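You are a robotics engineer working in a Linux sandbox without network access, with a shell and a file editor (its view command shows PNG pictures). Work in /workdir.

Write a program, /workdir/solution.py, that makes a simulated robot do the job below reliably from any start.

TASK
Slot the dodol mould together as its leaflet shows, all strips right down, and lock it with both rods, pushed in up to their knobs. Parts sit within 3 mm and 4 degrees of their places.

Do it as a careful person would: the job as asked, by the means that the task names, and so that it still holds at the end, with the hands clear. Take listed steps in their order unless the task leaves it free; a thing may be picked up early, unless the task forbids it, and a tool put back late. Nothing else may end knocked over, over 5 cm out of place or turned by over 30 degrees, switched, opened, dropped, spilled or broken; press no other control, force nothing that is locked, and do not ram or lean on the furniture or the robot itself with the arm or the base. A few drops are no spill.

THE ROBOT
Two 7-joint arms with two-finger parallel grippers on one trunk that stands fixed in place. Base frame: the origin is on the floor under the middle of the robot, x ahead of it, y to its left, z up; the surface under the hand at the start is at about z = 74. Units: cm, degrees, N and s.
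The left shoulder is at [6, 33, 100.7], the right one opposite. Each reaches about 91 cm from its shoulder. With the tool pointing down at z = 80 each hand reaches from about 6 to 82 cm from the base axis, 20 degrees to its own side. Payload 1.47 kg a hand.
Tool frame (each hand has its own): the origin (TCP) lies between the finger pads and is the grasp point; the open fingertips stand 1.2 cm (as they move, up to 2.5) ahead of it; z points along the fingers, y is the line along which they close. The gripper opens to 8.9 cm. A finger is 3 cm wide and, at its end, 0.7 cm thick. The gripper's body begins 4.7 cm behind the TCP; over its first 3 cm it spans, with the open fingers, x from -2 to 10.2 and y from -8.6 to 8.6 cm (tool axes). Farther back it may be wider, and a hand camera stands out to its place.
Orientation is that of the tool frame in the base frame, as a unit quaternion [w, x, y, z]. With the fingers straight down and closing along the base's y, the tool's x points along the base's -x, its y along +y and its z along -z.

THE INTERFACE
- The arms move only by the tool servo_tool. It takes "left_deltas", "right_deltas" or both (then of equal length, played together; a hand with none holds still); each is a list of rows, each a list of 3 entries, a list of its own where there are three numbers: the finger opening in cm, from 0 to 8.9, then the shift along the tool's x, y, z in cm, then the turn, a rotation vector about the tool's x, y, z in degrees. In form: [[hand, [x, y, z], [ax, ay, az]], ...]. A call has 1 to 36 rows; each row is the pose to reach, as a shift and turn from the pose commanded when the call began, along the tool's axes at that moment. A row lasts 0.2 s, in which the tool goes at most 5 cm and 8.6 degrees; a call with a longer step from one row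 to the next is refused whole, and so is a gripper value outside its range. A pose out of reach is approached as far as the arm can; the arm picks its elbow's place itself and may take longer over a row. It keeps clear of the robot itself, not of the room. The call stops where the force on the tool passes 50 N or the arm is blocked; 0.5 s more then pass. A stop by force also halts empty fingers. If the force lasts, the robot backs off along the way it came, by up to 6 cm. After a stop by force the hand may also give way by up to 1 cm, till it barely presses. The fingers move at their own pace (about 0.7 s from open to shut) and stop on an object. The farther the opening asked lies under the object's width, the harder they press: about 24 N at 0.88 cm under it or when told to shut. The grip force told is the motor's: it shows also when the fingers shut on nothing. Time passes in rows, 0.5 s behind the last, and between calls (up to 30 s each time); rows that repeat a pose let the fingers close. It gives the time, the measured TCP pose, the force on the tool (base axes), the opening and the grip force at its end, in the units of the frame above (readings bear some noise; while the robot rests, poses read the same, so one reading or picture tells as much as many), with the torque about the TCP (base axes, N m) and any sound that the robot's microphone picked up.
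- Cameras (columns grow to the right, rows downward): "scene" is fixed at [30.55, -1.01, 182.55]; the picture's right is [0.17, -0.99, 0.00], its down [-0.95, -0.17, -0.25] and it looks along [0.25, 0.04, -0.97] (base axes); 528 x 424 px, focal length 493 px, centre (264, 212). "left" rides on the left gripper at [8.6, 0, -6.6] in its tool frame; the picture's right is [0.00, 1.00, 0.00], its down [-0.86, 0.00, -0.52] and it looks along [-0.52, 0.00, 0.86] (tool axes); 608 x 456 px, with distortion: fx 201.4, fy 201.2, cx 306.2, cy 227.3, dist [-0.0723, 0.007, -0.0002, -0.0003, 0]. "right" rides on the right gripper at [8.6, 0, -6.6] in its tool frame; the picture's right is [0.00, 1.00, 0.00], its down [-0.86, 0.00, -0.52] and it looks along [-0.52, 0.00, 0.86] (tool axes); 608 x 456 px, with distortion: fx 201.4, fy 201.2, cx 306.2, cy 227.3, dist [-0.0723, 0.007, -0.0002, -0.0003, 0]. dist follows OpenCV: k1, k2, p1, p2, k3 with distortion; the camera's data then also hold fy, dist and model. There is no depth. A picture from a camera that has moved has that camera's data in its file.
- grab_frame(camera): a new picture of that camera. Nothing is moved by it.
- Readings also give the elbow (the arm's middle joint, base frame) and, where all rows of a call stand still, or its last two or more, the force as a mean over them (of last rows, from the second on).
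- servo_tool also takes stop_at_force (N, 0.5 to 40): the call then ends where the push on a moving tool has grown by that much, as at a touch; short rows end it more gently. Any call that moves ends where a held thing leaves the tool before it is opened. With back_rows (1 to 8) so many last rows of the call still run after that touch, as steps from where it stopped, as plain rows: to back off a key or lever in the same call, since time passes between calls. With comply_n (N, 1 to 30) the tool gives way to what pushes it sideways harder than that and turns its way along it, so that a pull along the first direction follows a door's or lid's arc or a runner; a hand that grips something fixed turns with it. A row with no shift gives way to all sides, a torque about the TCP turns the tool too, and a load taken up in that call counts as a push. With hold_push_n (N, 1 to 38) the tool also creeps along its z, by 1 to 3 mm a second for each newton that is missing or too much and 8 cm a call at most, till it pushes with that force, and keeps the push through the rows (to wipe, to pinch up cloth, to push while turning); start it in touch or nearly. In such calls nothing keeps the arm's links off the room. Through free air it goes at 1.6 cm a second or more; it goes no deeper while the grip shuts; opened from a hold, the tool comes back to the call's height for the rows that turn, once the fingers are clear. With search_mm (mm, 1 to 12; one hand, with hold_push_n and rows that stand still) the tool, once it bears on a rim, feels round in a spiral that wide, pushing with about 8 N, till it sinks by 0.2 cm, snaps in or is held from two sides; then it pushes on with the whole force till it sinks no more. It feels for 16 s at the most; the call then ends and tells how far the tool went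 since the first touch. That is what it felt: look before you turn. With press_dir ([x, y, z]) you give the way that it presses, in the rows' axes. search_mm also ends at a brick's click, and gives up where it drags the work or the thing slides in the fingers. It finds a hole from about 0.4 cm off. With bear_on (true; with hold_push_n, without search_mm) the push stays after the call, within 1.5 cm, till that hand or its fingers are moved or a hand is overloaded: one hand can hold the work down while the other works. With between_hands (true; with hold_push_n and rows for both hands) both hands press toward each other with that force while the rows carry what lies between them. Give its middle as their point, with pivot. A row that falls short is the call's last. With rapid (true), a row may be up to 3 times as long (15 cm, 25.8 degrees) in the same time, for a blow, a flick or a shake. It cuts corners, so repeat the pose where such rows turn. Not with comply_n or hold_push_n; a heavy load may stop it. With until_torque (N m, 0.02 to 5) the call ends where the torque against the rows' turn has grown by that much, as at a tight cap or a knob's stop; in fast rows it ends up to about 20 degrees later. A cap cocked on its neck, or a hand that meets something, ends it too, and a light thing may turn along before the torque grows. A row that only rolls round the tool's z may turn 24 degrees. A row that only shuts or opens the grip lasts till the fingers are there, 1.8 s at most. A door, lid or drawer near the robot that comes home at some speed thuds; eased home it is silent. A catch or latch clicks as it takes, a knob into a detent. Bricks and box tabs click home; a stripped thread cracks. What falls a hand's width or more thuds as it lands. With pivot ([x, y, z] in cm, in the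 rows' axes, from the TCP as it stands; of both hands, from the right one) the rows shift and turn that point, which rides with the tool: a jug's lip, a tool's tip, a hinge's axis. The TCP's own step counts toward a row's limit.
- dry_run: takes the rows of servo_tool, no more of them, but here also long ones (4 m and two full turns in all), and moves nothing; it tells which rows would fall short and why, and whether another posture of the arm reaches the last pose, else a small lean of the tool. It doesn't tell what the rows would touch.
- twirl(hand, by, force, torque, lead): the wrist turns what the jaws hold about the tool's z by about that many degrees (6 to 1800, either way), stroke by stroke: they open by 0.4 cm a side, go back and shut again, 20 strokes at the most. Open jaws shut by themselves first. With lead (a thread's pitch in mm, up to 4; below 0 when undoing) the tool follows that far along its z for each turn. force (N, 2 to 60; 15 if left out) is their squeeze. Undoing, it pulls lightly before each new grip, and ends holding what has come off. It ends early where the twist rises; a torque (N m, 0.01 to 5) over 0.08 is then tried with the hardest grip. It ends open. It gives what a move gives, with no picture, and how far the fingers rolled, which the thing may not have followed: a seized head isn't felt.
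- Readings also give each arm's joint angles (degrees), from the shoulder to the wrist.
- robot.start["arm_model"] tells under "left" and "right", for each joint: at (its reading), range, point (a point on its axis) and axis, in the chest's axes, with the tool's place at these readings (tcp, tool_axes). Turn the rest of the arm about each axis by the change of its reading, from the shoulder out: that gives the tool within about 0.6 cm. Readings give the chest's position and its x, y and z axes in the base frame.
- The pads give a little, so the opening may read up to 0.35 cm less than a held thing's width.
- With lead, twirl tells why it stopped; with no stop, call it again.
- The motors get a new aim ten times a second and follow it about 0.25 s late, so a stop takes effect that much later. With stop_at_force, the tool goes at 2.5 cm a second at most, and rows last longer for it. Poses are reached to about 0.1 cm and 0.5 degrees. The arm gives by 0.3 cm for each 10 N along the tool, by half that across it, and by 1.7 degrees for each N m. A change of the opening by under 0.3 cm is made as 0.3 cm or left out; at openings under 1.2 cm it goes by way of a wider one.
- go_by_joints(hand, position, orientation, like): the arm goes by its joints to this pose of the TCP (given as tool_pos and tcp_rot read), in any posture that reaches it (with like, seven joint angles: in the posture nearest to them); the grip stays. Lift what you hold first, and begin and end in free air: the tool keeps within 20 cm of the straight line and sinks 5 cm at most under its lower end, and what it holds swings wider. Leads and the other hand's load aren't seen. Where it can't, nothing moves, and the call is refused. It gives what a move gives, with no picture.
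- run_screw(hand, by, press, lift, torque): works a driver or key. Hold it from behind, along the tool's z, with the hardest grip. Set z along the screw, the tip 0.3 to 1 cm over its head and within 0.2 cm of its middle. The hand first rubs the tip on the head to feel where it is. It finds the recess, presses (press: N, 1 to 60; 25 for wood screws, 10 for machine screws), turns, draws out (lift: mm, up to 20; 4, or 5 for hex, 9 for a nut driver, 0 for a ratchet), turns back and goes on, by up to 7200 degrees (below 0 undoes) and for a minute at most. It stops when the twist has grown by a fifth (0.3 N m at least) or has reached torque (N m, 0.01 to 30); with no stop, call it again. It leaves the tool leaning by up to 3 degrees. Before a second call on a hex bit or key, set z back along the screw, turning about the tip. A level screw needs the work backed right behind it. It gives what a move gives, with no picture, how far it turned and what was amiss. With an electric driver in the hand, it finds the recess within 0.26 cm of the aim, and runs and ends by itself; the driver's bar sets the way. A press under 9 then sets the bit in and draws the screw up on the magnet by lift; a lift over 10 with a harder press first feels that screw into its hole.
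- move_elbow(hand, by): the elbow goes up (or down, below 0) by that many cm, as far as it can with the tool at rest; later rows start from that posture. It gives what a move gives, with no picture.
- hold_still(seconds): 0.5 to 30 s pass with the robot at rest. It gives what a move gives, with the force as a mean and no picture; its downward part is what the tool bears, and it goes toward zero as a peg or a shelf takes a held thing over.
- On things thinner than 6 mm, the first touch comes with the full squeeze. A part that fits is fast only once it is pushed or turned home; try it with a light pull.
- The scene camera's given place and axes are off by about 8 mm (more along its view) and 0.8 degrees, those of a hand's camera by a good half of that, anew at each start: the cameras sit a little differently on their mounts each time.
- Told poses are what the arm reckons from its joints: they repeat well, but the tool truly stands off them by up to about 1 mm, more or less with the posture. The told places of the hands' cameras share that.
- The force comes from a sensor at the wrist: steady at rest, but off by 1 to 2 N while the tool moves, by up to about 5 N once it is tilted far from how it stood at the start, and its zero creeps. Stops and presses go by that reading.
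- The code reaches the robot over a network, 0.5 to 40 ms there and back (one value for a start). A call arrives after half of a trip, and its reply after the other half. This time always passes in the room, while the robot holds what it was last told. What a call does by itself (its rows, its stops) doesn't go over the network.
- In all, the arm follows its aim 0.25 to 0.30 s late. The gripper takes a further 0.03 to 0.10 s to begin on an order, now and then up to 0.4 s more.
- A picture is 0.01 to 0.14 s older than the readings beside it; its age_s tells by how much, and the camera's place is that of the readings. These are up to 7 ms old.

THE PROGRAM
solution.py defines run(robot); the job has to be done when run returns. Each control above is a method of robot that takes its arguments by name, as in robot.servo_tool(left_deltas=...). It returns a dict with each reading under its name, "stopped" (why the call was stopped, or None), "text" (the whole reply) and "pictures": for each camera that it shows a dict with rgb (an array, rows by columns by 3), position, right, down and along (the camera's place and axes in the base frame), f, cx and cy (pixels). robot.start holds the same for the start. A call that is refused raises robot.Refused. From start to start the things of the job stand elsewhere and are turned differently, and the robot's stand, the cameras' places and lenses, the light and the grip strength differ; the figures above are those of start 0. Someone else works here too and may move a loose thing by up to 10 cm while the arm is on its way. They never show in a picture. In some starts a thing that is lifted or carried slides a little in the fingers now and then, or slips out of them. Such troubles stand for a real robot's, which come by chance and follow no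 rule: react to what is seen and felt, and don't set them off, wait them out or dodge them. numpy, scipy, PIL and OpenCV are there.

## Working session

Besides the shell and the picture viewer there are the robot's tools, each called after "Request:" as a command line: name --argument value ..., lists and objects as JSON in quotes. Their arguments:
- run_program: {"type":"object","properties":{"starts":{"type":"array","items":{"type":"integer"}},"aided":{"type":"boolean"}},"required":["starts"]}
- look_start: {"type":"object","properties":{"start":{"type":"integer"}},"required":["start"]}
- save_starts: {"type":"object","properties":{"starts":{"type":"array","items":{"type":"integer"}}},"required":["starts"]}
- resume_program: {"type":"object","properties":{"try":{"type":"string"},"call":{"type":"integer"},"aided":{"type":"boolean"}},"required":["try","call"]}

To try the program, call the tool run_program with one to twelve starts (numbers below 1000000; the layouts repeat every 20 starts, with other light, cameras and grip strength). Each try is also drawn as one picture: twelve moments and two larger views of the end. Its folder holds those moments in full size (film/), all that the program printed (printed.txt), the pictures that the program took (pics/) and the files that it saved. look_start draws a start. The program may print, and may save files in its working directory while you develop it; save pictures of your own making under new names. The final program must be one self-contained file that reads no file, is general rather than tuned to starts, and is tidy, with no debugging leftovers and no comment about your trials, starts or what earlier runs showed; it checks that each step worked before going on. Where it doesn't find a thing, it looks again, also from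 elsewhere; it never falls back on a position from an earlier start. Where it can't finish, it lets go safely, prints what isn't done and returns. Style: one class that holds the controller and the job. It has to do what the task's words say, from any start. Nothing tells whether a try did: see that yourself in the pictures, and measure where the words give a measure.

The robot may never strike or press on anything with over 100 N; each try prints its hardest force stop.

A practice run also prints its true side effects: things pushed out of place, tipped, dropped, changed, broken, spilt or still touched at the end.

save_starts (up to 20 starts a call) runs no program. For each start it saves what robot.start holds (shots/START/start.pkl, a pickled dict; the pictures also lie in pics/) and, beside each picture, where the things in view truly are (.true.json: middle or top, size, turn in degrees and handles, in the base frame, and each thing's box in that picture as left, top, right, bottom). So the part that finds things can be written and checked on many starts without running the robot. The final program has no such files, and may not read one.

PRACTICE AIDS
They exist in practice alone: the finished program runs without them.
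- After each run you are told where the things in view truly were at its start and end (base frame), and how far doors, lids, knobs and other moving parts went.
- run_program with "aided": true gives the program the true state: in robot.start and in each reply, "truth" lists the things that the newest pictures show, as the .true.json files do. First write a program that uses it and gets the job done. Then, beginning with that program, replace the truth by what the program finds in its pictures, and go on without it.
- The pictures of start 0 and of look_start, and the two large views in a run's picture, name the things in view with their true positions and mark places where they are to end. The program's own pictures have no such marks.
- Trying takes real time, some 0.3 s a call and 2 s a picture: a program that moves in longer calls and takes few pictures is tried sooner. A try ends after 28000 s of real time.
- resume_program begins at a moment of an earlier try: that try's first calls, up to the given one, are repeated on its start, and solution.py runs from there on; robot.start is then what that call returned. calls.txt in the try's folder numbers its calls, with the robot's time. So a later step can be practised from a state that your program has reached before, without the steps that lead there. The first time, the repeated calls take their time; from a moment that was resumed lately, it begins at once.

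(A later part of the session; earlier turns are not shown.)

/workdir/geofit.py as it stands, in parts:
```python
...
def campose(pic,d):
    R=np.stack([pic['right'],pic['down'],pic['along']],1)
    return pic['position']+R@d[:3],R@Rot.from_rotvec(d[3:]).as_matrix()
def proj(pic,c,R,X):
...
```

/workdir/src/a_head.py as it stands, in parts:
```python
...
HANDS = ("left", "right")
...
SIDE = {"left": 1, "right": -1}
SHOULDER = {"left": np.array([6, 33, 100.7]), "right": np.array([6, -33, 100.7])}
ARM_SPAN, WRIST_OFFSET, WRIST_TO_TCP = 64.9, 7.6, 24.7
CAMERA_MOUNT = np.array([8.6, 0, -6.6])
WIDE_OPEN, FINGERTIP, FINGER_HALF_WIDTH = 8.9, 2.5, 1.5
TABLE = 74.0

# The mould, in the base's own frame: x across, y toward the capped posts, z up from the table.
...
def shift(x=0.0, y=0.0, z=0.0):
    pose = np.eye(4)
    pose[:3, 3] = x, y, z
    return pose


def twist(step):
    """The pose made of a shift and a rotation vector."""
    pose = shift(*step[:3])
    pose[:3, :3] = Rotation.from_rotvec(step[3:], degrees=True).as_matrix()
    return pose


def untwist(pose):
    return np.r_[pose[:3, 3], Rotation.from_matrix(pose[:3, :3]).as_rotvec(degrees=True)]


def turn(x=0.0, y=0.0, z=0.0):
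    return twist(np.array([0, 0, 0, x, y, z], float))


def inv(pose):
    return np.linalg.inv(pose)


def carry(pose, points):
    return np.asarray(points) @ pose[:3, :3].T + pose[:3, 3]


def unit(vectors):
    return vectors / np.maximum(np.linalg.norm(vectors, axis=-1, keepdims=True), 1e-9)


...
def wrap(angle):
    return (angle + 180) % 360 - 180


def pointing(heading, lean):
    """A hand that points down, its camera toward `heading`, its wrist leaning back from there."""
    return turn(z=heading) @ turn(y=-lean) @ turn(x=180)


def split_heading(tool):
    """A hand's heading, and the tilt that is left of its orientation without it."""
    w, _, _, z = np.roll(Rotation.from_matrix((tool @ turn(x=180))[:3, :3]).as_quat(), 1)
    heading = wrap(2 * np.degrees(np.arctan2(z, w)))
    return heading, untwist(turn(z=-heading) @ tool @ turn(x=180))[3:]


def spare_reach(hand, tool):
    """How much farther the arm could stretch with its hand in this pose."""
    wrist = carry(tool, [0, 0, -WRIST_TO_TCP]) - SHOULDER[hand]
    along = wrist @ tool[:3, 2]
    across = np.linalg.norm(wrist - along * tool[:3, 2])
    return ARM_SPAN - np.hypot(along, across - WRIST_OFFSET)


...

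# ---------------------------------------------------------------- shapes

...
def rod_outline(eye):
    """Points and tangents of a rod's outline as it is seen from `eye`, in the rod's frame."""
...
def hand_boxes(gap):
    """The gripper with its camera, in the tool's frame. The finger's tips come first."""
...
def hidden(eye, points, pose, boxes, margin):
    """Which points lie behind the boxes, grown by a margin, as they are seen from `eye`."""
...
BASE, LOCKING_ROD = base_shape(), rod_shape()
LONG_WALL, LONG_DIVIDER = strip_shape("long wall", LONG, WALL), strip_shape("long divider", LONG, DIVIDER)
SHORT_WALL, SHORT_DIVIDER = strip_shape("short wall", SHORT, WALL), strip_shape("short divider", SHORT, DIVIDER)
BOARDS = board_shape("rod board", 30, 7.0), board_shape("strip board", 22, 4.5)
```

View /workdir/tmp/m.png

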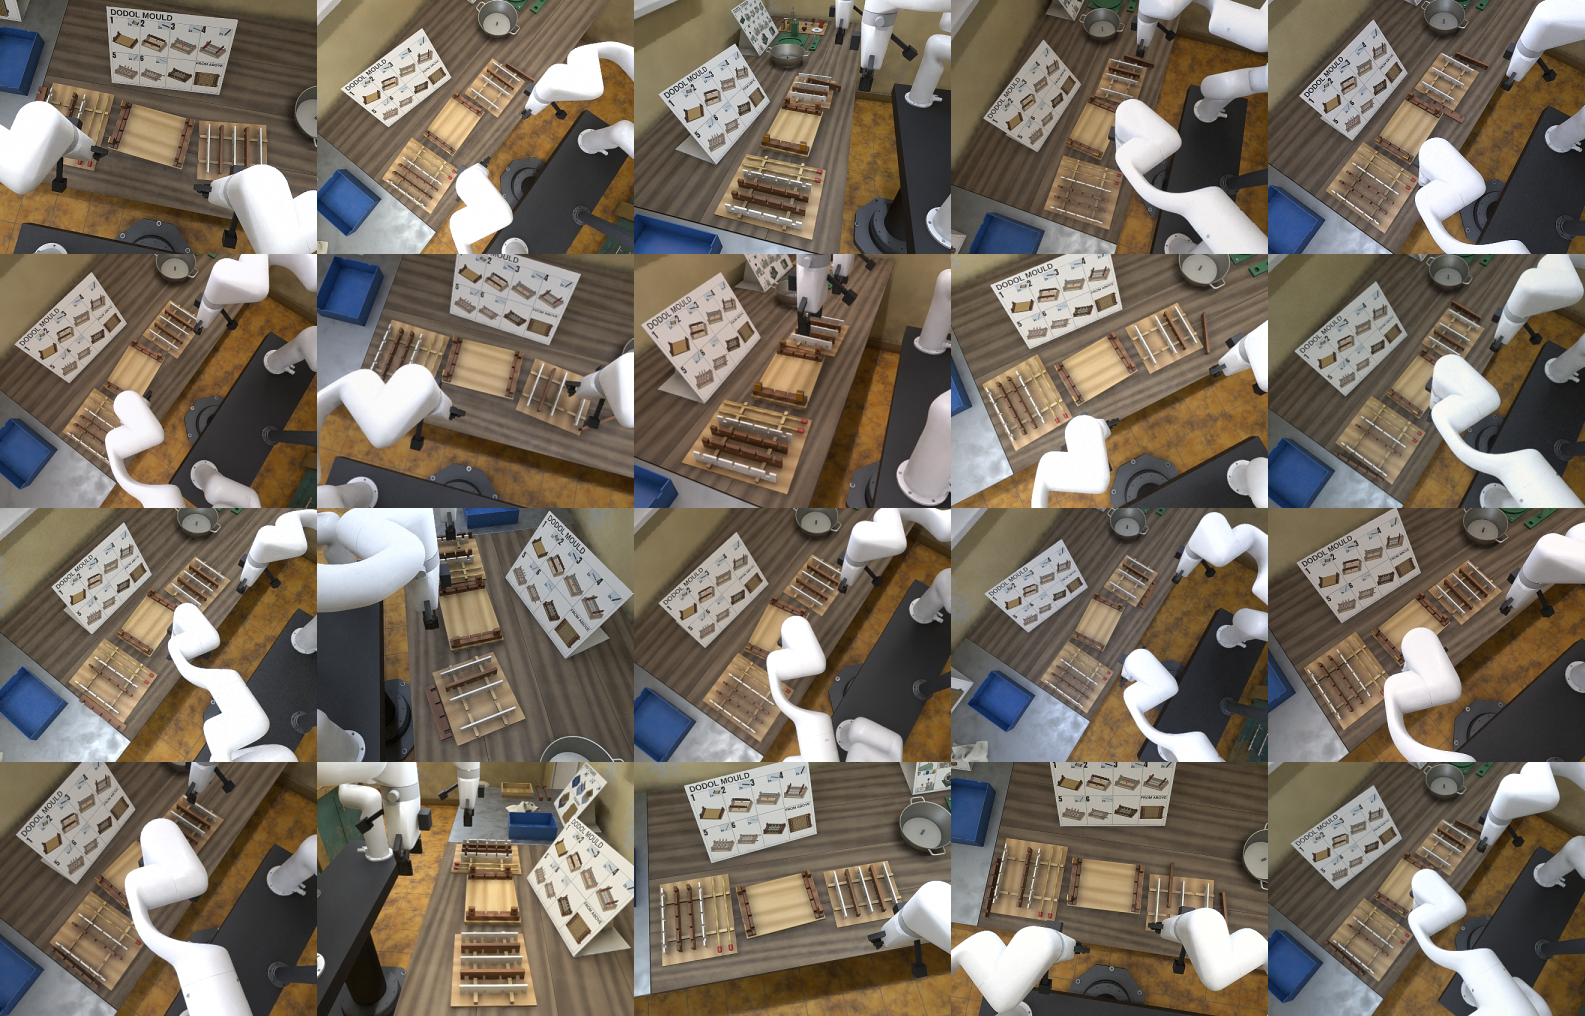

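```bash
cd /workdir && python3 - <<'E'
s=open('src/a_head.py').read()
a=s.index('def spare_reach'); b=s.index('# ---------------------------------------------------------------- shapes')
new='''def dot(a, b):
    return np.sum(a * b, axis=-1, keepdims=True)


def posture(hand, tools):
    """The arm, elbow up, for one or many poses of its hand: its reach and its wrist's angles."""
    axis = tools[..., :3, 2]
    flange = tools[..., :3, 3] - WRIST_TO_TCP * axis - SHOULDER[hand]
    forearm = unit(flange * [1, 1, 0])
    for _ in range(3):
        outward = unit(forearm - dot(forearm, axis) * axis)
        wrist = flange - WRIST_OFFSET * outward
        reach, ahead = np.sqrt(dot(wrist, wrist)), unit(wrist * [1, 1, 0])
        fold = np.clip((FOREARM ** 2 + reach ** 2 - UPPER_ARM ** 2) / (2 * FOREARM * reach), -1, 1)
        rise = np.arcsin(wrist[..., 2:] / reach) - np.arccos(fold)
        elbow = wrist - FOREARM * (ahead * np.cos(rise) + UP * np.sin(rise))
        forearm = ahead * np.cos(rise - FOREARM_KINK) + UP * np.sin(rise - FOREARM_KINK)
    under = np.cross(np.cross(UP, ahead), forearm)
    bend, swing, roll = np.degrees([
        np.arccos(np.clip(dot(forearm, axis), -1, 1)),
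        np.arctan2(dot(np.cross(UP, ahead), axis), dot(under, axis)),
        np.arctan2(dot(outward, tools[..., :3, 1]), dot(outward, tools[..., :3, 0]))])[..., 0]
    return Record(reach=reach[..., 0], bend=bend, swing=swing, roll=roll,
                  wrist=wrist + SHOULDER[hand], elbow=elbow + SHOULDER[hand])


def comfort(hand, tools):
    """1 where the arm takes a pose with ease, falling to 0 at the limits that it keeps to."""
    arm = posture(hand, tools)
    return np.min([(UPPER_ARM + FOREARM - 2 - arm.reach) / 6, (arm.reach - 22) / 5,
                   (arm.bend - 28) / 12, (100 - np.abs(arm.swing)) / 25,
                   (160 - np.abs(arm.roll)) / 30, np.ones_like(arm.reach)], axis=0)


'''
s=s[:a]+new+s[b:]
s=s.replace('ARM_SPAN, WRIST_OFFSET, WRIST_TO_TCP = 64.9, 7.6, 24.7','UPPER_ARM, FOREARM, FOREARM_KINK, WRIST_OFFSET, WRIST_TO_TCP = 29.8, 35.1, 0.22, 7.6, 24.7')
s=s.replace('TABLE = 74.0\n','TABLE, UP = 74.0, np.array([0, 0, 1.0])\n')
open('src/a_head.py','w').write(s)
E
cat > body.py <<'E'

def run(robot):
    st={'last':robot.start}
    def tool(h):
        q=st['last'][h+'_tcp_rot'];T=shift(*st['last'][h+'_tool_pos']);T[:3,:3]=Rotation.from_quat(np.roll(q,-1)).as_matrix();return T
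    def path(h,T):
        A=tool(h);h0,t0=split_heading(A);h1,t1=split_heading(T)
        r0=posture(h,A).roll; j=SIDE[h]*st['last'][h+'_joint angles'][6]; r0=j+wrap(r0-j)
        swing=posture(h,T).roll-r0
        h1=h0+swing+wrap(h1-h0-swing)
        n=int(np.ceil(max(np.linalg.norm(T[:3,3]-A[:3,3])/4.3,(abs(h1-h0)+np.linalg.norm(t1-t0))/7.8,1)))
        return [shift(*(A[:3,3]+(T[:3,3]-A[:3,3])*u))@turn(z=h0+(h1-h0)*u)@turn(*(t0+(t1-t0)*u))@turn(x=180) for u in np.arange(1,n+1)/n]
    def go(extra=1,**T):
        P={h:path(h,t) for h,t in T.items()};n=max(len(p) for p in P.values())
        P={h:p+[p[-1]]*(n+extra-len(p)) for h,p in P.items()};A={h:tool(h) for h in P}
        for i in range(0,n+extra,21):
            kw={h+'_deltas':[[8.9,list(v[:3]),list(v[3:])] for v in (untwist(inv(A[h])@x) for x in p[i:i+21])] for h,p in P.items()}
            st['last']=robot.servo_tool(**kw);A={h:p[i:i+21][-1] for h,p in P.items()}
        return {h:untwist(inv(T[h])@tool(h)) for h in T}
    rng=np.random.default_rng(int(robot.start['left_tool_pos'][0]*100))
    go(**{h:shift(44,SIDE[h]*40,104)@pointing(0,10) for h in HANDS})
    f=open('log.txt','w')
    for h in HANDS:
        for k in range(22):
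            while True:
                T=shift(rng.uniform(38,70),SIDE[h]*rng.uniform(-10,55),rng.uniform(90,96))@turn(z=rng.uniform(-150,150))@turn(x=rng.choice([0,0,rng.uniform(-45,45)]))@pointing(0,rng.uniform(-10,45))
                if comfort(h,T)>0:break
            e=go(**{h:T})[h];a=posture(h,T)
            print(h[0],np.round(T[:3,3]),'model r%.0f sw%.0f b%.0f ro%.0f ez%.0f'%(a.reach,a.swing,a.bend,a.roll,a.elbow[2]),np.round(st['last'][h+'_joint angles']).astype(int),round(st['last'][h+'_elbow'][2]),'err %.2f %.2f'%(np.linalg.norm(e[:3]),np.linalg.norm(e[3:])),end=' ',file=f)
            for _ in range(3):
                e=go(**{h:T})[h];print('> %.2f %.2f'%(np.linalg.norm(e[:3]),np.linalg.norm(e[3:])),end=' ',file=f)
            e=go(**{h:shift(z=-2)@T})[h];print('down %.2f %.2f'%(np.linalg.norm(e[:3]),np.linalg.norm(e[3:])),file=f)
        go(**{h:shift(44,SIDE[h]*40,104)@pointing(0,10)})
E
cat src/a_head.py body.py > solution.py
```

```text
(no output)
```

Request:
run_program --starts '[13]'

```text
start 13: the program ran to its end; ended at 382 s after 240 calls; force stops 0; side effects: none; picture: runs/007_start13/film.png
truly, at the start (base frame, cm): mould base middle [70.4, -2.0, 77.5], turned -84.0 degrees; long divider middle [64.6, 39.2, 76.9], turned -2.0 degrees; long mould wall middle [64.4, 34.7, 76.9], turned -2.0 degrees; long mould wall middle [64.3, 30.2, 76.9], turned -2.0 degrees; long divider middle [64.2, 26.2, 76.9], turned -2.0 degrees; short divider middle [68.6, -24.0, 76.9], turned -2.0 degrees; short mould wall middle [55.3, -30.5, 74.9], turned -87.0 degrees; short divider middle [68.3, -33.2, 76.9], turned -2.0 degrees; short mould wall middle [68.2, -37.8, 76.9], turned -2.0 degrees; short divider middle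 [68.1, -42.4, 76.9], turned -2.0 degrees; locking rod middle [64.1, 21.9, 75.6], turned 178.0 degrees; locking rod middle [64.0, 18.2, 75.6], turned 178.0 degrees; mould strip board middle [68.3, -33.2, 75.1], turned -92.0 degrees; mould rod board middle [64.3, 28.7, 75.1], turned -92.0 degrees
truly, at the end (base frame, cm): mould base middle [70.4, -2.0, 77.5], turned -84.0 degrees; long divider middle [64.6, 39.2, 76.9], turned -2.0 degrees; long mould wall middle [64.4, 34.7, 76.9], turned -2.0 degrees; long mould wall middle [64.3, 30.2, 76.9], turned -2.0 degrees; long divider middle [64.2, 26.2, 76.9], turned -2.0 degrees; short divider middle [68.6, -24.0, 76.9], turned -2.0 degrees; short mould wall middle [55.3, -30.5, 74.9], turned -87.0 degrees; short divider middle [68.3, -33.2, 76.9], turned -2.0 degrees; short mould wall middle [68.2, -37.8, 76.9], turned -2.0 degrees; short divider middle [68.1, -42.4, 76.9], turned -2.0 degrees; locking rod middle [64.1, 21.9, 75.6], turned 178.0 degrees; locking rod middle [64.0, 18.2, 75.6], turned 178.0 degrees; mould rod board middle [64.3, 28.7, 75.1], turned -92.0 degrees; mould strip board middle [68.3, -33.2, 75.1], turned -92.0 degrees
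```

```bash
cd /workdir && cat runs/007_start13/log.txt | tr -s ' '
```

```text
l [48. 46. 93.] model r41 sw-27 b64 ro-118 ez130 [ 19 0 -48 125 28 64 -119] 130 err 0.06 0.34 > 0.05 0.38 > 0.04 0.39 > 0.04 0.11 down 0.09 0.20
l [56. 36. 94.] model r49 sw-1 b71 ro5 ez128 [ 28 15 -35 104 9 72 -2] 128 err 0.08 0.14 > 0.10 0.24 > 0.09 0.14 > 0.09 0.53 down 0.07 0.29
l [43. -9. 95.] model r53 sw-6 b69 ro67 ez127 [ 59 20 -16 93 12 70 63] 126 err 0.06 0.49 > 0.07 0.35 > 0.12 0.51 > 0.05 0.42 down 0.04 0.31
l [68. 48. 90.] model r57 sw7 b65 ro-97 ez122 [ 2 35 -18 80 4 64 -103] 122 err 0.32 0.40 > 0.04 0.24 > 0.02 0.45 > 0.02 0.24 down 0.10 0.24
l [44. 43. 93.] model r44 sw-11 b77 ro-152 ez130 [ -6 2 -14 119 12 77 -153] 130 err 0.12 0.37 > 0.09 0.40 > 0.12 0.16 > 0.08 0.16 down 0.07 0.16
l [58. 20. 94.] model r42 sw59 b51 ro107 ez129 [-77 -48 94 125 13 32 61] 120 err 0.15 0.49 > 0.04 0.25 > 0.04 0.25 > 0.04 0.26 down 0.04 0.19
l [45. 31. 95.] model r34 sw-28 b55 ro-92 ez130 [ 6 -19 -13 142 23 53 -88] 130 err 0.10 0.41 > 0.07 0.05 > 0.09 0.05 > 0.05 0.05 down 0.08 0.15
l [51. 3. 93.] model r43 sw44 b46 ro94 ez129 [-66 -27 103 123 -6 36 70] 126 err 0.18 0.31 > 0.05 0.52 > 0.06 0.27 > 0.10 0.36 down 0.06 0.52
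l [40. 15. 94.] model r52 sw12 b106 ro95 ez126 [-92 -40 114 97 9 104 70] 122 err 0.13 0.67 > 0.08 0.39 > 0.04 0.61 > 0.05 0.43 down 0.06 0.28
l [62. 51. 90.] model r49 sw8 b45 ro34 ez127 [-149 -30 126 105 25 48 13] 124 err 0.18 0.34 > 0.02 0.23 > 0.08 0.22 > 0.11 0.41 down 0.09 0.24
l [45. -9. 95.] model r43 sw23 b32 ro-57 ez129 [-101 -8 150 120 -16 30 -60] 129 err 0.15 0.24 > 0.08 0.31 > 0.08 0.41 > 0.07 0.31 down 0.08 0.24
l [51. 4. 93.] model r47 sw20 b56 ro143 ez128 [-78 -29 109 111 14 54 119] 125 err 0.06 0.24 > 0.06 0.21 > 0.07 0.13 > 0.03 0.13 down 0.08 0.13
l [47. 35. 93.] model r45 sw-22 b82 ro-143 ez129 [ -14 8 -1 115 22 82 -143] 129 err 0.11 0.31 > 0.07 0.17 > 0.04 0.17 > 0.04 0.17 down 0.06 0.43
l [67. 10. 91.] model r58 sw-17 b64 ro-84 ez121 [ 12 36 5 78 14 63 -82] 121 err 0.23 0.41 > 0.19 0.45 > 0.09 0.15 > 0.06 0.15 down 0.07 0.46
l [61. 7. 91.] model r56 sw2 b66 ro120 ez123 [ 51 36 -33 83 18 68 108] 122 err 0.13 0.24 > 0.05 0.31 > 0.12 0.24 > 0.05 0.51 down 0.08 0.36
l [46. 36. 91.] model r31 sw12 b40 ro48 ez130 [ 45 -21 -45 145 -33 46 65] 129 err 0.08 0.38 > 0.05 0.38 > 0.05 0.38 > 0.07 0.45 down 0.09 0.25
l [52. 11. 94.] model r51 sw11 b76 ro43 ez127 [ 62 20 -37 99 0 75 35] 127 err 0.20 0.37 > 0.11 0.49 > 0.05 0.55 > 0.07 0.26 down 0.06 0.49
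l [42. 35. 93.] model r45 sw14 b87 ro-97 ez129 [ 43 7 -39 117 -11 87 -100] 129 err 0.15 0.28 > 0.07 0.35 > 0.07 0.33 > 0.09 0.61 down 0.09 0.25
l [66. 39. 93.] model r57 sw10 b75 ro118 ez123 [ 39 50 -66 78 34 81 93] 118 err 0.11 0.20 > 0.03 0.15 > 0.01 0.43 > 0.02 0.15 down 0.09 0.23
l [48. 6. 96.] model r50 sw-32 b78 ro-122 ez128 [136 -56 -92 104 -23 74 -82] 117 err 0.16 0.40 > 0.10 0.51 > 0.06 0.39 > 0.05 0.40 down 0.06 0.23
l [64. 44. 90.] model r45 sw-57 b39 ro-96 ez127 [ 94 -46 -106 120 -22 25 -46] 120 err 0.01 0.27 > 0.04 0.27 > 0.04 0.47 > 0.07 0.28 down 0.11 0.22
l [47. -2. 91.] model r51 sw-42 b76 ro-125 ez125 [146 -67 -98 100 -24 68 -82] 112 err 0.07 0.10 > 0.07 0.10 > 0.06 0.10 > 0.12 0.10 down 0.11 0.27
r [70. -9. 91.] model r61 sw-25 b73 ro-96 ez117 [ 10 51 35 59 -51 82 105] 116 err 0.25 0.15 > 0.11 0.15 > 0.07 0.39 > 0.03 0.15 down 0.07 0.13
r [ 41. -28. 96.] model r43 sw17 b88 ro151 ez130 [-78 70 105 118 -34 99 -98] 112 err 0.03 0.21 > 0.02 0.15 > 0.02 0.15 > 0.02 0.66 down 0.15 0.45
r [ 59. -13. 93.] model r54 sw-13 b69 ro-113 ez125 [-109 -40 118 90 23 72 91] 122 err 0.12 0.37 > 0.05 0.41 > 0.06 0.35 > 0.10 0.27 down 0.10 0.41
r [53. 3. 95.] model r60 sw12 b89 ro101 ez121 [-127 -40 148 67 30 93 -111] 120 err 0.07 0.28 > 0.05 0.36 > 0.06 0.28 > 0.07 0.54 down 0.07 0.36
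r [ 66. -17. 96.] model r55 sw14 b61 ro67 ez125 [-132 -32 131 87 40 70 -81] 124 err 0.12 0.41 > 0.10 0.18 > 0.05 0.18 > 0.05 0.18 down 0.05 0.32
r [46. 0. 91.] model r44 sw-48 b55 ro-111 ez128 [-54 -63 93 120 36 48 54] 114 err 0.09 0.37 > 0.07 0.25 > 0.10 0.45 > 0.06 0.27 down 0.09 0.33
r [64. -1. 92.] model r49 sw34 b29 ro82 ez125 [-130 -27 152 102 52 36 -94] 125 err 0.11 0.27 > 0.06 0.27 > 0.10 0.30 > 0.05 0.30 down 0.09 0.48
r [ 68. -48. 96.] model r60 sw1 b75 ro38 ez122 [-162 -47 124 68 38 82 -57] 119 err 0.10 0.18 > 0.09 0.18 > 0.02 0.35 > 0.04 0.18 down 0.06 0.18
r [ 56. -10. 95.] model r50 sw4 b63 ro71 ez128 [-116 -21 133 100 20 66 -82] 127 err 0.18 0.48 > 0.01 0.36 > 0.02 0.36 > 0.03 0.49 down 0.06 0.37
r [59. 1. 90.] model r58 sw-1 b69 ro-150 ez121 [-108 -58 110 74 52 84 124] 115 err 0.04 0.29 > 0.04 0.24 > 0.07 0.32 > 0.04 0.68 down 0.10 0.24
r [ 49. -21. 93.] model r46 sw-19 b76 ro-137 ez129 [-85 -51 90 111 28 80 100] 119 err 0.06 0.45 > 0.12 0.40 > 0.03 0.18 > 0.08 0.54 down 0.06 0.27
r [ 57. -14. 91.] model r42 sw-10 b35 ro-28 ez129 [-92 -18 112 123 19 36 8] 128 err 0.14 0.47 > 0.08 0.30 > 0.05 0.21 > 0.05 0.33 down 0.03 0.21
r [ 45. -40. 93.] model r34 sw46 b63 ro56 ez130 [-127 51 103 143 -13 48 -12] 120 err 0.03 0.35 > 0.05 0.20 > 0.05 0.20 > 0.11 0.35 down 0.06 0.35
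r [ 59. -13. 94.] model r54 sw-42 b81 ro-122 ez124 [-129 -30 162 90 -33 77 118] 124 err 0.16 0.21 > 0.07 0.21 > 0.07 0.27 > 0.06 0.31 down 0.10 0.34
r [ 51. -16. 95.] model r37 sw-54 b46 ro-49 ez130 [-110 7 144 134 -58 49 54] 130 err 0.15 0.39 > 0.10 0.40 > 0.06 0.32 > 0.06 0.62 down 0.08 0.46
r [ 48. -54. 95.] model r51 sw-23 b86 ro-137 ez127 [-147 -27 122 100 -3 82 122] 126 err 0.22 0.53 > 0.07 0.26 > 0.08 0.24 > 0.06 0.35 down 0.06 0.37
r [ 46. -25. 94.] model r28 sw22 b32 ro45 ez130 [-105 56 115 148 -56 49 10] 119 err 0.06 0.05 > 0.04 0.12 > 0.05 0.12 > 0.08 0.12 down 0.08 0.45
r [ 42. -52. 91.] model r42 sw-10 b71 ro92 ez130 [-98 55 98 117 -53 99 -57] 118 err 0.11 0.44 > 0.05 0.18 > 0.07 0.18 > 0.08 0.18 down 0.05 0.58
r [ 41. -19. 96.] model r37 sw-40 b76 ro-126 ez130 [-106 10 152 134 -44 78 130] 130 err 0.12 0.31 > 0.06 0.24 > 0.06 0.24 > 0.11 0.28 down 0.10 0.30
r [ 62. -53. 93.] model r49 sw-34 b49 ro-84 ez127 [-151 -25 132 106 -9 44 69] 126 err 0.21 0.60 > 0.07 0.28 > 0.04 0.38 > 0.08 0.51 down 0.07 0.51
r [ 52. -34. 94.] model r42 sw-6 b57 ro-85 ez130 [-132 2 133 124 -9 57 86] 130 err 0.04 0.54 > 0.09 0.30 > 0.08 0.31 > 0.07 0.42 down 0.11 0.28
r [ 54. -27. 92.] model r44 sw-13 b59 ro-155 ez129 [-129 -8 138 118 -7 58 151] 129 err 0.08 0.21 > 0.04 0.34 > 0.03 0.21 > 0.04 0.36 down 0.09 0.48
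```

```bash
cd /workdir && python3 - <<'E'
s=open('body.py').read()
a=s.index("    for h in HANDS:\n        for k in range(22)")
s=s[:a]+'''    h='left'
    go(left=shift(60,10,88)@pointing(-90,20));T0=tool(h);J0=np.array(st['last'][h+'_joint angles'])
    C=np.eye(4)
    def step(tag,*vs):
        nonlocal C
        rows=[[8.9,list(u[:3]),list(u[3:])] for u in (untwist(inv(C)@twist(np.array(v,float))) for v in vs)]
        st['last']=robot.servo_tool(left_deltas=rows);C=twist(np.array(vs[-1],float))
        print(tag,np.round(vs[-1],2),np.round(untwist(inv(T0)@tool(h)),2),np.round(np.array(st['last'][h+'_joint angles'])-J0,1),file=f)
    np.set_printoptions(suppress=True,linewidth=200)
    for a in [.1,.2,.3,.4,.5,.6,.7,.8,.9,.8,.7,.6,.5,.4,.3,.2,.1,0]: step('yaw',[0,0,0,0,0,a])
    for a in [.03,.06,.09,.12,.15,.18,.21,.24,.21,.18,.15,.12,.09,.06,.03,0]: step('y',[0,a,0,0,0,0])
    for k in range(8):
        d=rng.normal(size=6)*[1,1,1,2,2,2];step('dither',d,d,[0]*6,[0]*6)
    for k in range(4):
        step('same',[0,0,-1,0,0,0],[0,0,-1,0,0,0],[0]*6,[0]*6)
'''
open('body.py','w').write(s)
E
cat src/a_head.py body.py > solution.py
```

```text
(no output)
```

Request:
run_program --starts '[13]'

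```text
start 13: the program ran to its end; ended at 52 s after 49 calls; force stops 0; side effects: none; picture: runs/008_start13/film.png
truly, at the start (base frame, cm): mould base middle [70.4, -2.0, 77.5], turned -84.0 degrees; long divider middle [64.6, 39.2, 76.9], turned -2.0 degrees; long mould wall middle [64.4, 34.7, 76.9], turned -2.0 degrees; long mould wall middle [64.3, 30.2, 76.9], turned -2.0 degrees; long divider middle [64.2, 26.2, 76.9], turned -2.0 degrees; short divider middle [68.6, -24.0, 76.9], turned -2.0 degrees; short mould wall middle [55.3, -30.5, 74.9], turned -87.0 degrees; short divider middle [68.3, -33.2, 76.9], turned -2.0 degrees; short mould wall middle [68.2, -37.8, 76.9], turned -2.0 degrees; short divider middle [68.1, -42.4, 76.9], turned -2.0 degrees; locking rod middle [64.1, 21.9, 75.6], turned 178.0 degrees; locking rod middle [64.0, 18.2, 75.6], turned 178.0 degrees; mould strip board middle [68.3, -33.2, 75.1], turned -92.0 degrees; mould rod board middle [64.3, 28.7, 75.1], turned -92.0 degrees
truly, at the end (base frame, cm): mould base middle [70.4, -2.0, 77.5], turned -84.0 degrees; long divider middle [64.6, 39.2, 76.9], turned -2.0 degrees; long mould wall middle [64.4, 34.7, 76.9], turned -2.0 degrees; long mould wall middle [64.3, 30.2, 76.9], turned -2.0 degrees; long divider middle [64.2, 26.2, 76.9], turned -2.0 degrees; short divider middle [68.6, -24.0, 76.9], turned -2.0 degrees; short mould wall middle [55.3, -30.5, 74.9], turned -87.0 degrees; short divider middle [68.3, -33.2, 76.9], turned -2.0 degrees; short mould wall middle [68.2, -37.8, 76.9], turned -2.0 degrees; short divider middle [68.1, -42.4, 76.9], turned -2.0 degrees; locking rod middle [64.1, 21.9, 75.6], turned 178.0 degrees; locking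 rod middle [64.0, 18.2, 75.6], turned 178.0 degrees; mould rod board middle [64.3, 28.7, 75.1], turned -92.0 degrees; mould strip board middle [68.3, -33.2, 75.1], turned -92.0 degrees; mould leaflet middle [102.8, 0.7, 87.3], turned -108.0 degrees
```

```bash
cd /workdir && cat runs/008_start13/log.txt | tr -s ' '
```

```text
yaw [0. 0. 0. 0. 0. 0.1] [-0.02 -0.01 -0.03 0.17 -0.01 -0.05] [-0.1 0. 0. 0.1 0. 0. 0. ]
yaw [0. 0. 0. 0. 0. 0.2] [-0.02 -0.01 -0.03 0.17 -0.01 -0.05] [-0.1 0. 0. 0.1 0. 0. 0. ]
yaw [0. 0. 0. 0. 0. 0.3] [-0.02 -0.01 -0.03 0.17 -0.01 -0.05] [-0.1 0. 0. 0.1 0. 0. 0. ]
yaw [0. 0. 0. 0. 0. 0.4] [-0.03 -0.02 -0.04 0.01 0.07 0.41] [-0.2 0.1 0.1 -0.1 -0.1 0.3 -0.4]
yaw [0. 0. 0. 0. 0. 0.5] [-0.02 -0.01 -0.03 0.01 0.07 0.41] [-0.2 0.1 0. -0.1 0. 0.3 -0.4]
yaw [0. 0. 0. 0. 0. 0.6] [-0.02 -0.01 -0.03 0.01 0.07 0.41] [-0.2 0.1 0. -0.1 0. 0.3 -0.4]
yaw [0. 0. 0. 0. 0. 0.7] [-0.02 -0.01 -0.03 0.01 0.07 0.41] [-0.2 0.1 0. -0.1 0. 0.3 -0.4]
yaw [0. 0. 0. 0. 0. 0.8] [-0.02 -0.01 -0.03 0.01 0.07 0.41] [-0.2 0.1 0. -0.1 0. 0.3 -0.4]
yaw [0. 0. 0. 0. 0. 0.9] [-0.02 -0.01 -0.03 0.01 0.07 0.41] [-0.2 0.1 0. -0.1 0. 0.3 -0.4]
yaw [0. 0. 0. 0. 0. 0.8] [-0.02 -0.01 -0.03 0.01 0.07 0.41] [-0.2 0.1 0. -0.1 0. 0.3 -0.4]
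yaw [0. 0. 0. 0. 0. 0.7] [-0.02 -0.01 -0.03 0.01 0.07 0.41] [-0.2 0.1 0. -0.1 0. 0.3 -0.4]
yaw [0. 0. 0. 0. 0. 0.6] [-0.02 -0.01 -0.03 0.01 0.07 0.41] [-0.2 0.1 0. -0.1 0. 0.3 -0.4]
yaw [0. 0. 0. 0. 0. 0.5] [-0.02 -0.01 -0.03 0.01 0.07 0.41] [-0.2 0.1 0. -0.1 0. 0.3 -0.4]
yaw [0. 0. 0. 0. 0. 0.4] [-0.02 -0.01 -0.03 0.01 0.07 0.41] [-0.2 0.1 0. -0.1 0. 0.3 -0.4]
yaw [0. 0. 0. 0. 0. 0.3] [-0.02 -0.01 -0.03 0.01 0.07 0.41] [-0.2 0.1 0. -0.1 0. 0.3 -0.4]
yaw [0. 0. 0. 0. 0. 0.2] [-0.02 0. -0.02 0.19 -0. -0.13] [-0.1 0. 0. 0.1 0. 0. 0. ]
yaw [0. 0. 0. 0. 0. 0.1] [-0.02 -0.01 -0.03 0.19 -0. -0.13] [-0.1 0. 0. 0.1 0. 0. 0. ]
yaw [0 0 0 0 0 0] [-0.02 -0.01 -0.03 0.19 -0. -0.13] [-0.1 0. 0. 0.1 0. 0. 0. ]
y [0. 0.03 0. 0. 0. 0. ] [-0.02 -0.01 -0.03 0.19 -0. -0.13] [-0.1 0. 0. 0.1 0. 0. 0. ]
y [0. 0.06 0. 0. 0. 0. ] [-0.02 -0.01 -0.03 0.19 -0. -0.13] [-0.1 0. 0. 0.1 0. 0. 0. ]
y [0. 0.09 0. 0. 0. 0. ] [ 0.03 0.1 0.02 0.19 -0. -0.13] [ 0. -0.2 0. 0.3 0. -0.1 0.1]
y [0. 0.12 0. 0. 0. 0. ] [-0.04 0.17 -0.03 0.19 -0. -0.13] [-0.1 -0.3 0. 0.5 0. -0.1 0. ]
y [0. 0.15 0. 0. 0. 0. ] [-0.04 0.17 -0.03 0.19 -0. -0.13] [-0.1 -0.3 0. 0.5 0. -0.1 0. ]
y [0. 0.18 0. 0. 0. 0. ] [-0.04 0.17 -0.03 0.19 -0. -0.13] [-0.1 -0.3 0. 0.5 0. -0.1 0. ]
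y [0. 0.21 0. 0. 0. 0. ] [-0.04 0.17 -0.03 0.19 -0. -0.13] [-0.1 -0.3 0. 0.5 0. -0.1 0. ]
y [0. 0.24 0. 0. 0. 0. ] [ 0.03 0.23 -0.01 0.19 -0. -0.13] [ 0. -0.4 0.1 0.7 0. -0.2 0. ]
y [0. 0.21 0. 0. 0. 0. ] [ 0.01 0.22 -0.02 0.19 -0. -0.13] [ 0. -0.4 0. 0.6 0. -0.2 0. ]
y [0. 0.18 0. 0. 0. 0. ] [-0.07 0.16 -0.02 0.19 -0. -0.13] [-0.1 -0.3 0. 0.5 0. -0.1 0. ]
y [0. 0.15 0. 0. 0. 0. ] [-0.06 0.16 -0.01 0.19 -0. -0.13] [-0.1 -0.3 0. 0.5 0. -0.1 0. ]
y [0. 0.12 0. 0. 0. 0. ] [-0.06 0.16 -0.02 0.19 -0. -0.13] [-0.1 -0.3 0. 0.5 0. -0.1 0. ]
y [0. 0.09 0. 0. 0. 0. ] [-0.06 0.16 -0.01 0.19 -0. -0.13] [-0.1 -0.3 0. 0.5 0. -0.1 0. ]
y [0. 0.06 0. 0. 0. 0. ] [-0.01 -0.01 0.01 0.19 -0. -0.13] [-0.1 0. 0. 0.1 0. 0. 0. ]
y [0. 0.03 0. 0. 0. 0. ] [-0.01 0.01 0.01 0.19 -0. -0.13] [-0.1 -0.1 0. 0.1 0. 0. 0. ]
y [0 0 0 0 0 0] [-0.01 0.01 0.01 0.19 -0. -0.13] [-0.1 -0.1 0. 0.1 0. 0. 0. ]
dither [0 0 0 0 0 0] [-0.03 -0. -0.03 -0.2 -0.09 -0.28] [-0.4 0.1 0.3 -0.2 -0.3 0.4 0.4]
dither [0 0 0 0 0 0] [-0.01 0.03 -0.04 -0.12 -0.01 -0.27] [ 1.8 0. -2.1 -0.2 1. 0.7 -0.4]
dither [0 0 0 0 0 0] [-0.04 -0.02 -0.03 0.04 -0.01 -0.24] [ 1.6 0.1 -2. -0.2 0.9 0.5 -0.3]
dither [0 0 0 0 0 0] [-0.03 -0.02 0.03 -0.04 -0.09 -0.25] [ 1.5 0.1 -1.8 -0.2 0.8 0.5 -0.3]
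dither [0 0 0 0 0 0] [-0.04 -0.03 -0.03 -0.12 -0.17 -0.27] [ 1.4 0.2 -1.7 -0.4 0.5 0.7 0. ]
dither [0 0 0 0 0 0] [-0.02 -0.02 -0.08 -0.21 -0.27 -0.2 ] [ 1.2 0.2 -1.5 -0.5 0.3 0.8 0. ]
dither [0 0 0 0 0 0] [-0.05 -0.03 -0.04 -0.15 -0.17 -0.11] [ 0.9 0.2 -1.2 -0.4 0.3 0.6 -0.1]
dither [0 0 0 0 0 0] [-0.05 0.01 -0.08 0.09 0.22 -0.07] [ 0.6 -0.1 -0.9 0. 0.7 0.2 -0.4]
same [0 0 0 0 0 0] [-0.05 0.02 -0.06 -0.05 -0.27 -0.17] [ 0.7 0.1 -0.9 -0.3 0. 0.6 0.2]
same [0 0 0 0 0 0] [-0.04 -0. -0.07 -0.05 -0.27 -0.17] [ 0.6 0.1 -0.8 -0.3 0. 0.6 0.3]
same [0 0 0 0 0 0] [ 0.02 0.01 -0.02 -0.05 -0.27 -0.17] [ 0.5 0.1 -0.6 -0.4 -0.1 0.5 0.4]
same [0 0 0 0 0 0] [-0.04 0.07 -0.04 -0.05 -0.27 -0.17] [ 0.4 0. -0.5 -0.2 -0.2 0.4 0.3]
```

```bash
cd /workdir
cat > src/b_vision.py <<'E'


# ---------------------------------------------------------------- seeing

class View:
    """A hand camera's picture, with the camera's pose and the hands that stand in its way."""

    def __init__(self, picture, hand, mount, hands):
        self.hand, self.hands, self.lens, self.told = hand, hands, picture, np.eye(4)
        self.told[:3] = np.column_stack([picture[key] for key in ("right", "down", "along", "position")])
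        self.pose = self.told @ mount
        self.image = cv2.GaussianBlur(picture["rgb"].astype(np.float32), (0, 0), 0.6)
        self.colours = {}

    def project(self, points):
        """The pixels of these points, and which of them lie in the picture."""
        x, y, z = np.moveaxis(carry(inv(self.pose), points), -1, 0)
        x, y = x / np.maximum(z, 0.1), y / np.maximum(z, 0.1)
        k1, k2, p1, p2, k3 = self.lens["dist"]
        r = np.minimum(x * x + y * y, 4.5)
        scale = 1 + r * (k1 + r * (k2 + r * k3))
        u = (x * scale + 2 * p1 * x * y + p2 * (r + 2 * x * x)) * self.lens["f"] + self.lens["cx"]
        v = (y * scale + 2 * p2 * x * y + p1 * (r + 2 * y * y)) * self.lens["fy"] + self.lens["cy"]
        height, width = self.image.shape[:2]
        return np.stack([u, v], -1), (z > 1) & (u > 4) & (v > 4) & (u < width - 5) & (v < height - 5)

    def sees(self, points, things=()):
        """Which of these points are in the picture and not behind a hand or one of the things."""
        seen = self.project(points)[1]
        for pose, boxes, margin in self.hands + [(t.pose, t.shape.boxes, -0.03) for t in things]:
            seen[seen] = ~hidden(self.pose[:3, 3], points[seen], pose, boxes, margin)
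        return seen


def sample(image, pixels, how=cv2.INTER_LINEAR):
    return cv2.remap(image, pixels.astype(np.float32), None, how, borderMode=cv2.BORDER_REPLICATE)


def edge_probes(shape, pose, view, things, spread):
    """For each visible edge point: how it moves with the pose, and the edges that lie across it."""
    eye = carry(inv(pose), view.pose[:3, 3])
    points, tangents = rod_outline(eye) if shape is LOCKING_ROD else (shape.points, shape.tangents)
    seen = view.sees(carry(pose, points), things)
    if shape is not LOCKING_ROD:
        seen &= ~hidden(eye, points + 0.4 * unit(eye - points), np.eye(4), shape.boxes, 0.025)
    points, tangents = points[seen], tangents[seen]
    pixels = view.project(carry(pose, points))[0]
    flow = (view.project(carry(pose, points[:, None] + 0.01 * np.eye(3)))[0] - pixels[:, None]) / 0.01
    along = np.einsum("ni,nij->nj", tangents, flow)
    clear = np.linalg.norm(along, axis=1) > 2.5
    if clear.sum() < 6:
        return None
    points, pixels, flow, along = points[clear], pixels[clear], flow[clear], unit(along[clear])
    across = along[:, ::-1] * [1, -1]
    by_shift = np.einsum("nij,nj->ni", flow, across)
    slopes = np.hstack([by_shift, np.radians(np.cross(points, by_shift))])

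    offsets = np.arange(-spread - 0.5, spread + 1, 0.5)
    lines = pixels[:, None] + offsets[:, None] * across[:, None]
    before, middle, after = (sample(view.image, lines + step * along[:, None], cv2.INTER_CUBIC)
                             for step in (-1.2, 0, 1.2))
    profile = (before + middle + after) / 3
    rise = np.linalg.norm(profile[:, 2:] - profile[:, :-2], axis=2)
    slant = np.linalg.norm(after - before, axis=2)[:, 1:-1] / 2.4
    strength = rise ** 2 / (rise ** 2 + 4 * slant ** 2 + 25)
    if shape.colour in view.colours:
        match = grey_dilation(sample(view.colours[shape.colour], lines)[:, 1:-1], size=(1, 9))
        strength *= 0.3 + 0.7 * match
    left, right = np.roll(rise, 1, 1), np.roll(rise, -1, 1)
    strength *= (rise >= left) & (rise > right)
    strength[:, [0, -1]] = 0
    places = offsets[1:-1] + 0.25 * np.clip((left - right) / np.minimum(left - 2 * rise + right, -1e-6), -1, 1)
    return slopes, strength, places


def search_step(slopes, strength, start, spread, rng):
    """The change of pose that puts the most points on edges, found by a shrinking cloud of tries."""
    chosen = rng.permutation(len(slopes))[:360]
    slopes, strength = slopes[chosen].astype(np.float32), strength[chosen]
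    width, rows = strength.shape[1], np.arange(len(chosen)) * strength.shape[1]
    cloud = rng.normal(size=(2400, 6)) * spread * rng.uniform(0.3, 1.3, (2400, 1)) - start
    cloud[0] = 0
    for blur in (2.0, 1.5, 1.1, 0.8, 0.6):
        bell = -0.5 * (np.arange(-10, 11)[None] / 2 / blur) ** 2
        field = np.exp(grey_dilation(np.log(strength + 0.02), structure=bell)).ravel()
        places = np.clip(2 * cloud.astype(np.float32) @ slopes.T + width / 2, 0, width - 1).astype(int)
        score = 120 * field[rows + places].mean(1) - 0.5 * np.sum(((cloud + start) / spread) ** 2, 1)
        best = cloud[np.argsort(-score)[:24]]
        stiffness = 3 * slopes.T @ slopes / len(slopes) / blur ** 2 + np.diag(4 / spread ** 2)
        noise = rng.normal(size=(24, 30, 6)) @ np.linalg.cholesky(inv(stiffness)).T
        noise[:, 0] = 0
        cloud = (best[:, None] + noise * rng.uniform(0.3, 1.5, (24, 30, 1))).reshape(-1, 6)
    return best[0]


def fit(shape, guess, views, spread, things=(), searches=2):
    """Move a shape from a guessed pose until its edges lie on those in the pictures.

    `spread` is how far off the guess may be, along and about the shape's own axes. The result
    tells the pose, the number of edge points in sight, and the share of them that found an edge.
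    """
    pose, spread, rng = guess, np.array(spread, float), np.random.default_rng(0)
    prior = np.diag(1 / spread ** 2)
    for stage in range(searches + 2):
        probes = [edge_probes(shape, pose, view, things, 24 if stage < searches else 4) for view in views]
        if not any(probes):
            return Record(pose=guess, count=0, share=0.0, information=prior)
        slopes, strength, places = map(np.vstack, zip(*filter(None, probes)))
        start, step, rows = untwist(inv(guess) @ pose), np.zeros(6), np.arange(len(slopes))
        if stage < searches:
            step = search_step(slopes, strength, start, spread, rng)
        for tolerance in (1.0, 0.8, 0.6, 0.6):
            misses = places - (slopes @ step)[:, None]
            merit = strength * np.exp(-0.5 * (misses / tolerance / 1.3) ** 2)
            miss, weight = misses[rows, merit.argmax(1)], merit.max(1)
            information = slopes.T @ (slopes * weight[:, None]) / 0.7 ** 2 + prior
            step = step + np.linalg.solve(information, slopes.T @ (weight * miss) / 0.7 ** 2 - prior @ (start + step))
        pose = pose @ twist(step)
    return Record(pose=pose, count=len(weight), share=weight.mean(), information=information)
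E
cat > off.py <<'E'
# offline helpers
import pickle,time,sys,glob
exec(''.join(open(f).read() for f in sorted(glob.glob('/workdir/src/[a-c]_*.py'))))
np.set_printoptions(precision=2,suppress=True,linewidth=180)
NM={'mould base':BASE,'long mould wall':LONG_WALL,'long divider':LONG_DIVIDER,'short mould wall':SHORT_WALL,'short divider':SHORT_DIVIDER,'locking rod':LOCKING_ROD,'mould rod board':BOARDS[0],'mould strip board':BOARDS[1]}
def toolof(r,h):
    T=shift(*r[h+'_tool_pos']);T[:3,:3]=Rotation.from_quat(np.roll(r[h+'_tcp_rot'],-1)).as_matrix();return T
def thing(t):
    s=NM[t['name']];c=list(t['centre']);yaw=t['yaw']
    if s is BASE or s in BOARDS: c[2]=74;yaw+=90
    if s is LOCKING_ROD: yaw+=180
    return Record(shape=s,pose=shift(*c)@turn(z=yaw)@turn(x=t['tilt']),tilt=t['tilt'])
def load(run):
    L=pickle.load(open(f'/workdir/runs/{run}/log.pkl','rb'));V=[];T={}
    for v in L:
        p=dict(v['pic']);p['rgb']=cv2.imdecode(p['rgb'],1);h=v['hand'];r=v['last']
        hands=[(toolof(r,k),hand_boxes(r[k+'_finger_gap'])[:-1 if k==h else None],.5) for k in HANDS]
        w=View(p,h,np.eye(4),hands);w.tag=v['tag'];V.append(w)
        for t in v['truth']:
            if t['name'] in NM:T[tuple(t['centre'])]=t
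    return V,[thing(t) for t in T.values()]
def draw(view,things,others=(),sc=2):
    im=cv2.resize(view.lens['rgb'][...,::-1],None,fx=sc,fy=sc,interpolation=cv2.INTER_CUBIC)
    for t in things:
        eye=carry(inv(t.pose),view.pose[:3,3]);p=rod_outline(eye)[0] if t.shape is LOCKING_ROD else t.shape.points
        ok=view.sees(carry(t.pose,p),[o for o in list(things)+list(others) if o is not t])
        if t.shape is not LOCKING_ROD: ok&=~hidden(eye,p+.4*unit(eye-p),np.eye(4),t.shape.boxes,.025)
        for u in view.project(carry(t.pose,p[ok]))[0]:cv2.circle(im,tuple(int(a) for a in (u*sc+(sc-1)/2)*8),9,(0,255,0),-1,cv2.LINE_AA,3)
    return im
E
cat > t1.py <<'E'
from off import *
for run in ('006_start0','006_start13','006_start17','006_start11'):
    V,T=load(run);B=[t for t in T if t.shape is BASE][0]
    for v in V:
        t0=time.time();f=fit(BASE,B.pose,[v],[.6,.6,.6,.8,.8,1.2]);
        print(run[-2:],v.hand[0],v.tag[:3],f.count,'%.2f'%f.share,untwist(inv(v.pose)@B.pose@inv(f.pose)@v.pose),'%.2f'%(time.time()-t0)) if v.tag!='survey' and run!='006_start11' else 0
E
python3 t1.py
```

```text
t0 l fir 335 0.70 [-0.06  0.43 -0.2   0.15 -0.57  0.14] 0.05
t0 r fir 373 0.60 [ 0.53 -0.03 -0.25  0.12 -0.03  0.45] 0.06
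t0 l cal 385 0.70 [-0.1   0.38 -0.24  0.3  -0.17  0.2 ] 0.05
t0 l cal 399 0.69 [-0.1   0.48 -0.05  0.13 -0.57  0.16] 0.05
t0 l cal 421 0.70 [-0.2   0.42 -0.1   0.33 -0.29  0.19] 0.05
t0 l cal 362 0.67 [-0.01  0.39 -0.1  -0.02 -0.26  0.27] 0.05
t0 r cal 372 0.65 [ 0.37 -0.32 -0.23  0.08 -0.03  0.5 ] 0.05
t0 r cal 369 0.63 [ 0.47 -0.2  -0.19  0.   -0.17  0.37] 0.05
t0 r cal 349 0.65 [ 0.42 -0.16 -0.18 -0.02  0.03  0.44] 0.05
t0 r cal 385 0.62 [ 0.38 -0.15 -0.17  0.01 -0.26  0.4 ] 0.05
13 l fir 371 0.69 [-0.27  0.54 -0.62  0.52 -0.19 -0.25] 0.05
13 r fir 374 0.65 [-0.29  0.16 -0.17  0.11 -0.28  0.05] 0.05
13 l cal 395 0.72 [-0.18  0.47 -0.63  0.44 -0.11 -0.18] 0.05
13 l cal 377 0.72 [-0.31  0.53 -0.61  0.44 -0.19 -0.13] 0.05
13 l cal 421 0.71 [-0.28  0.52 -0.54  0.39 -0.12 -0.1 ] 0.05
13 l cal 380 0.72 [-0.31  0.64 -0.58  0.36 -0.18 -0.17] 0.05
13 r cal 388 0.67 [-0.22  0.05 -0.15  0.03 -0.26  0.04] 0.05
13 r cal 398 0.68 [-0.38  0.05 -0.21  0.08 -0.33 -0.01] 0.05
13 r cal 420 0.70 [-0.46  0.08 -0.29  0.01 -0.18  0.09] 0.05
13 r cal 358 0.68 [-0.48 -0.14 -0.27  0.02 -0.24  0.04] 0.04
17 l fir 346 0.59 [ 0.17 -0.07  0.2  -0.34 -0.39 -0.01] 0.05
17 r fir 381 0.72 [-0.13  0.76  0.83 -0.02  0.02  0.36] 0.05
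17 l cal 377 0.64 [ 0.19 -0.06  0.19 -0.41 -0.09  0.09] 0.05
17 l cal 374 0.62 [ 0.02 -0.1   0.21 -0.44 -0.3   0.05] 0.05
17 l cal 412 0.61 [ 0.02 -0.16  0.28 -0.45 -0.19  0.03] 0.05
17 l cal 351 0.60 [-0.03  0.01  0.26 -0.54 -0.24  0.03] 0.04
17 r cal 328 0.76 [-0.06  0.59  0.99 -0.12 -0.    0.31] 0.04
17 r cal 360 0.75 [-0.22  0.67  0.88 -0.1  -0.02  0.23] 0.05
17 r cal 419 0.77 [-0.25  0.75  0.86 -0.09 -0.05  0.31] 0.05
17 r cal 294 0.74 [-0.32  0.57  0.81 -0.2   0.01  0.31] 0.04
```

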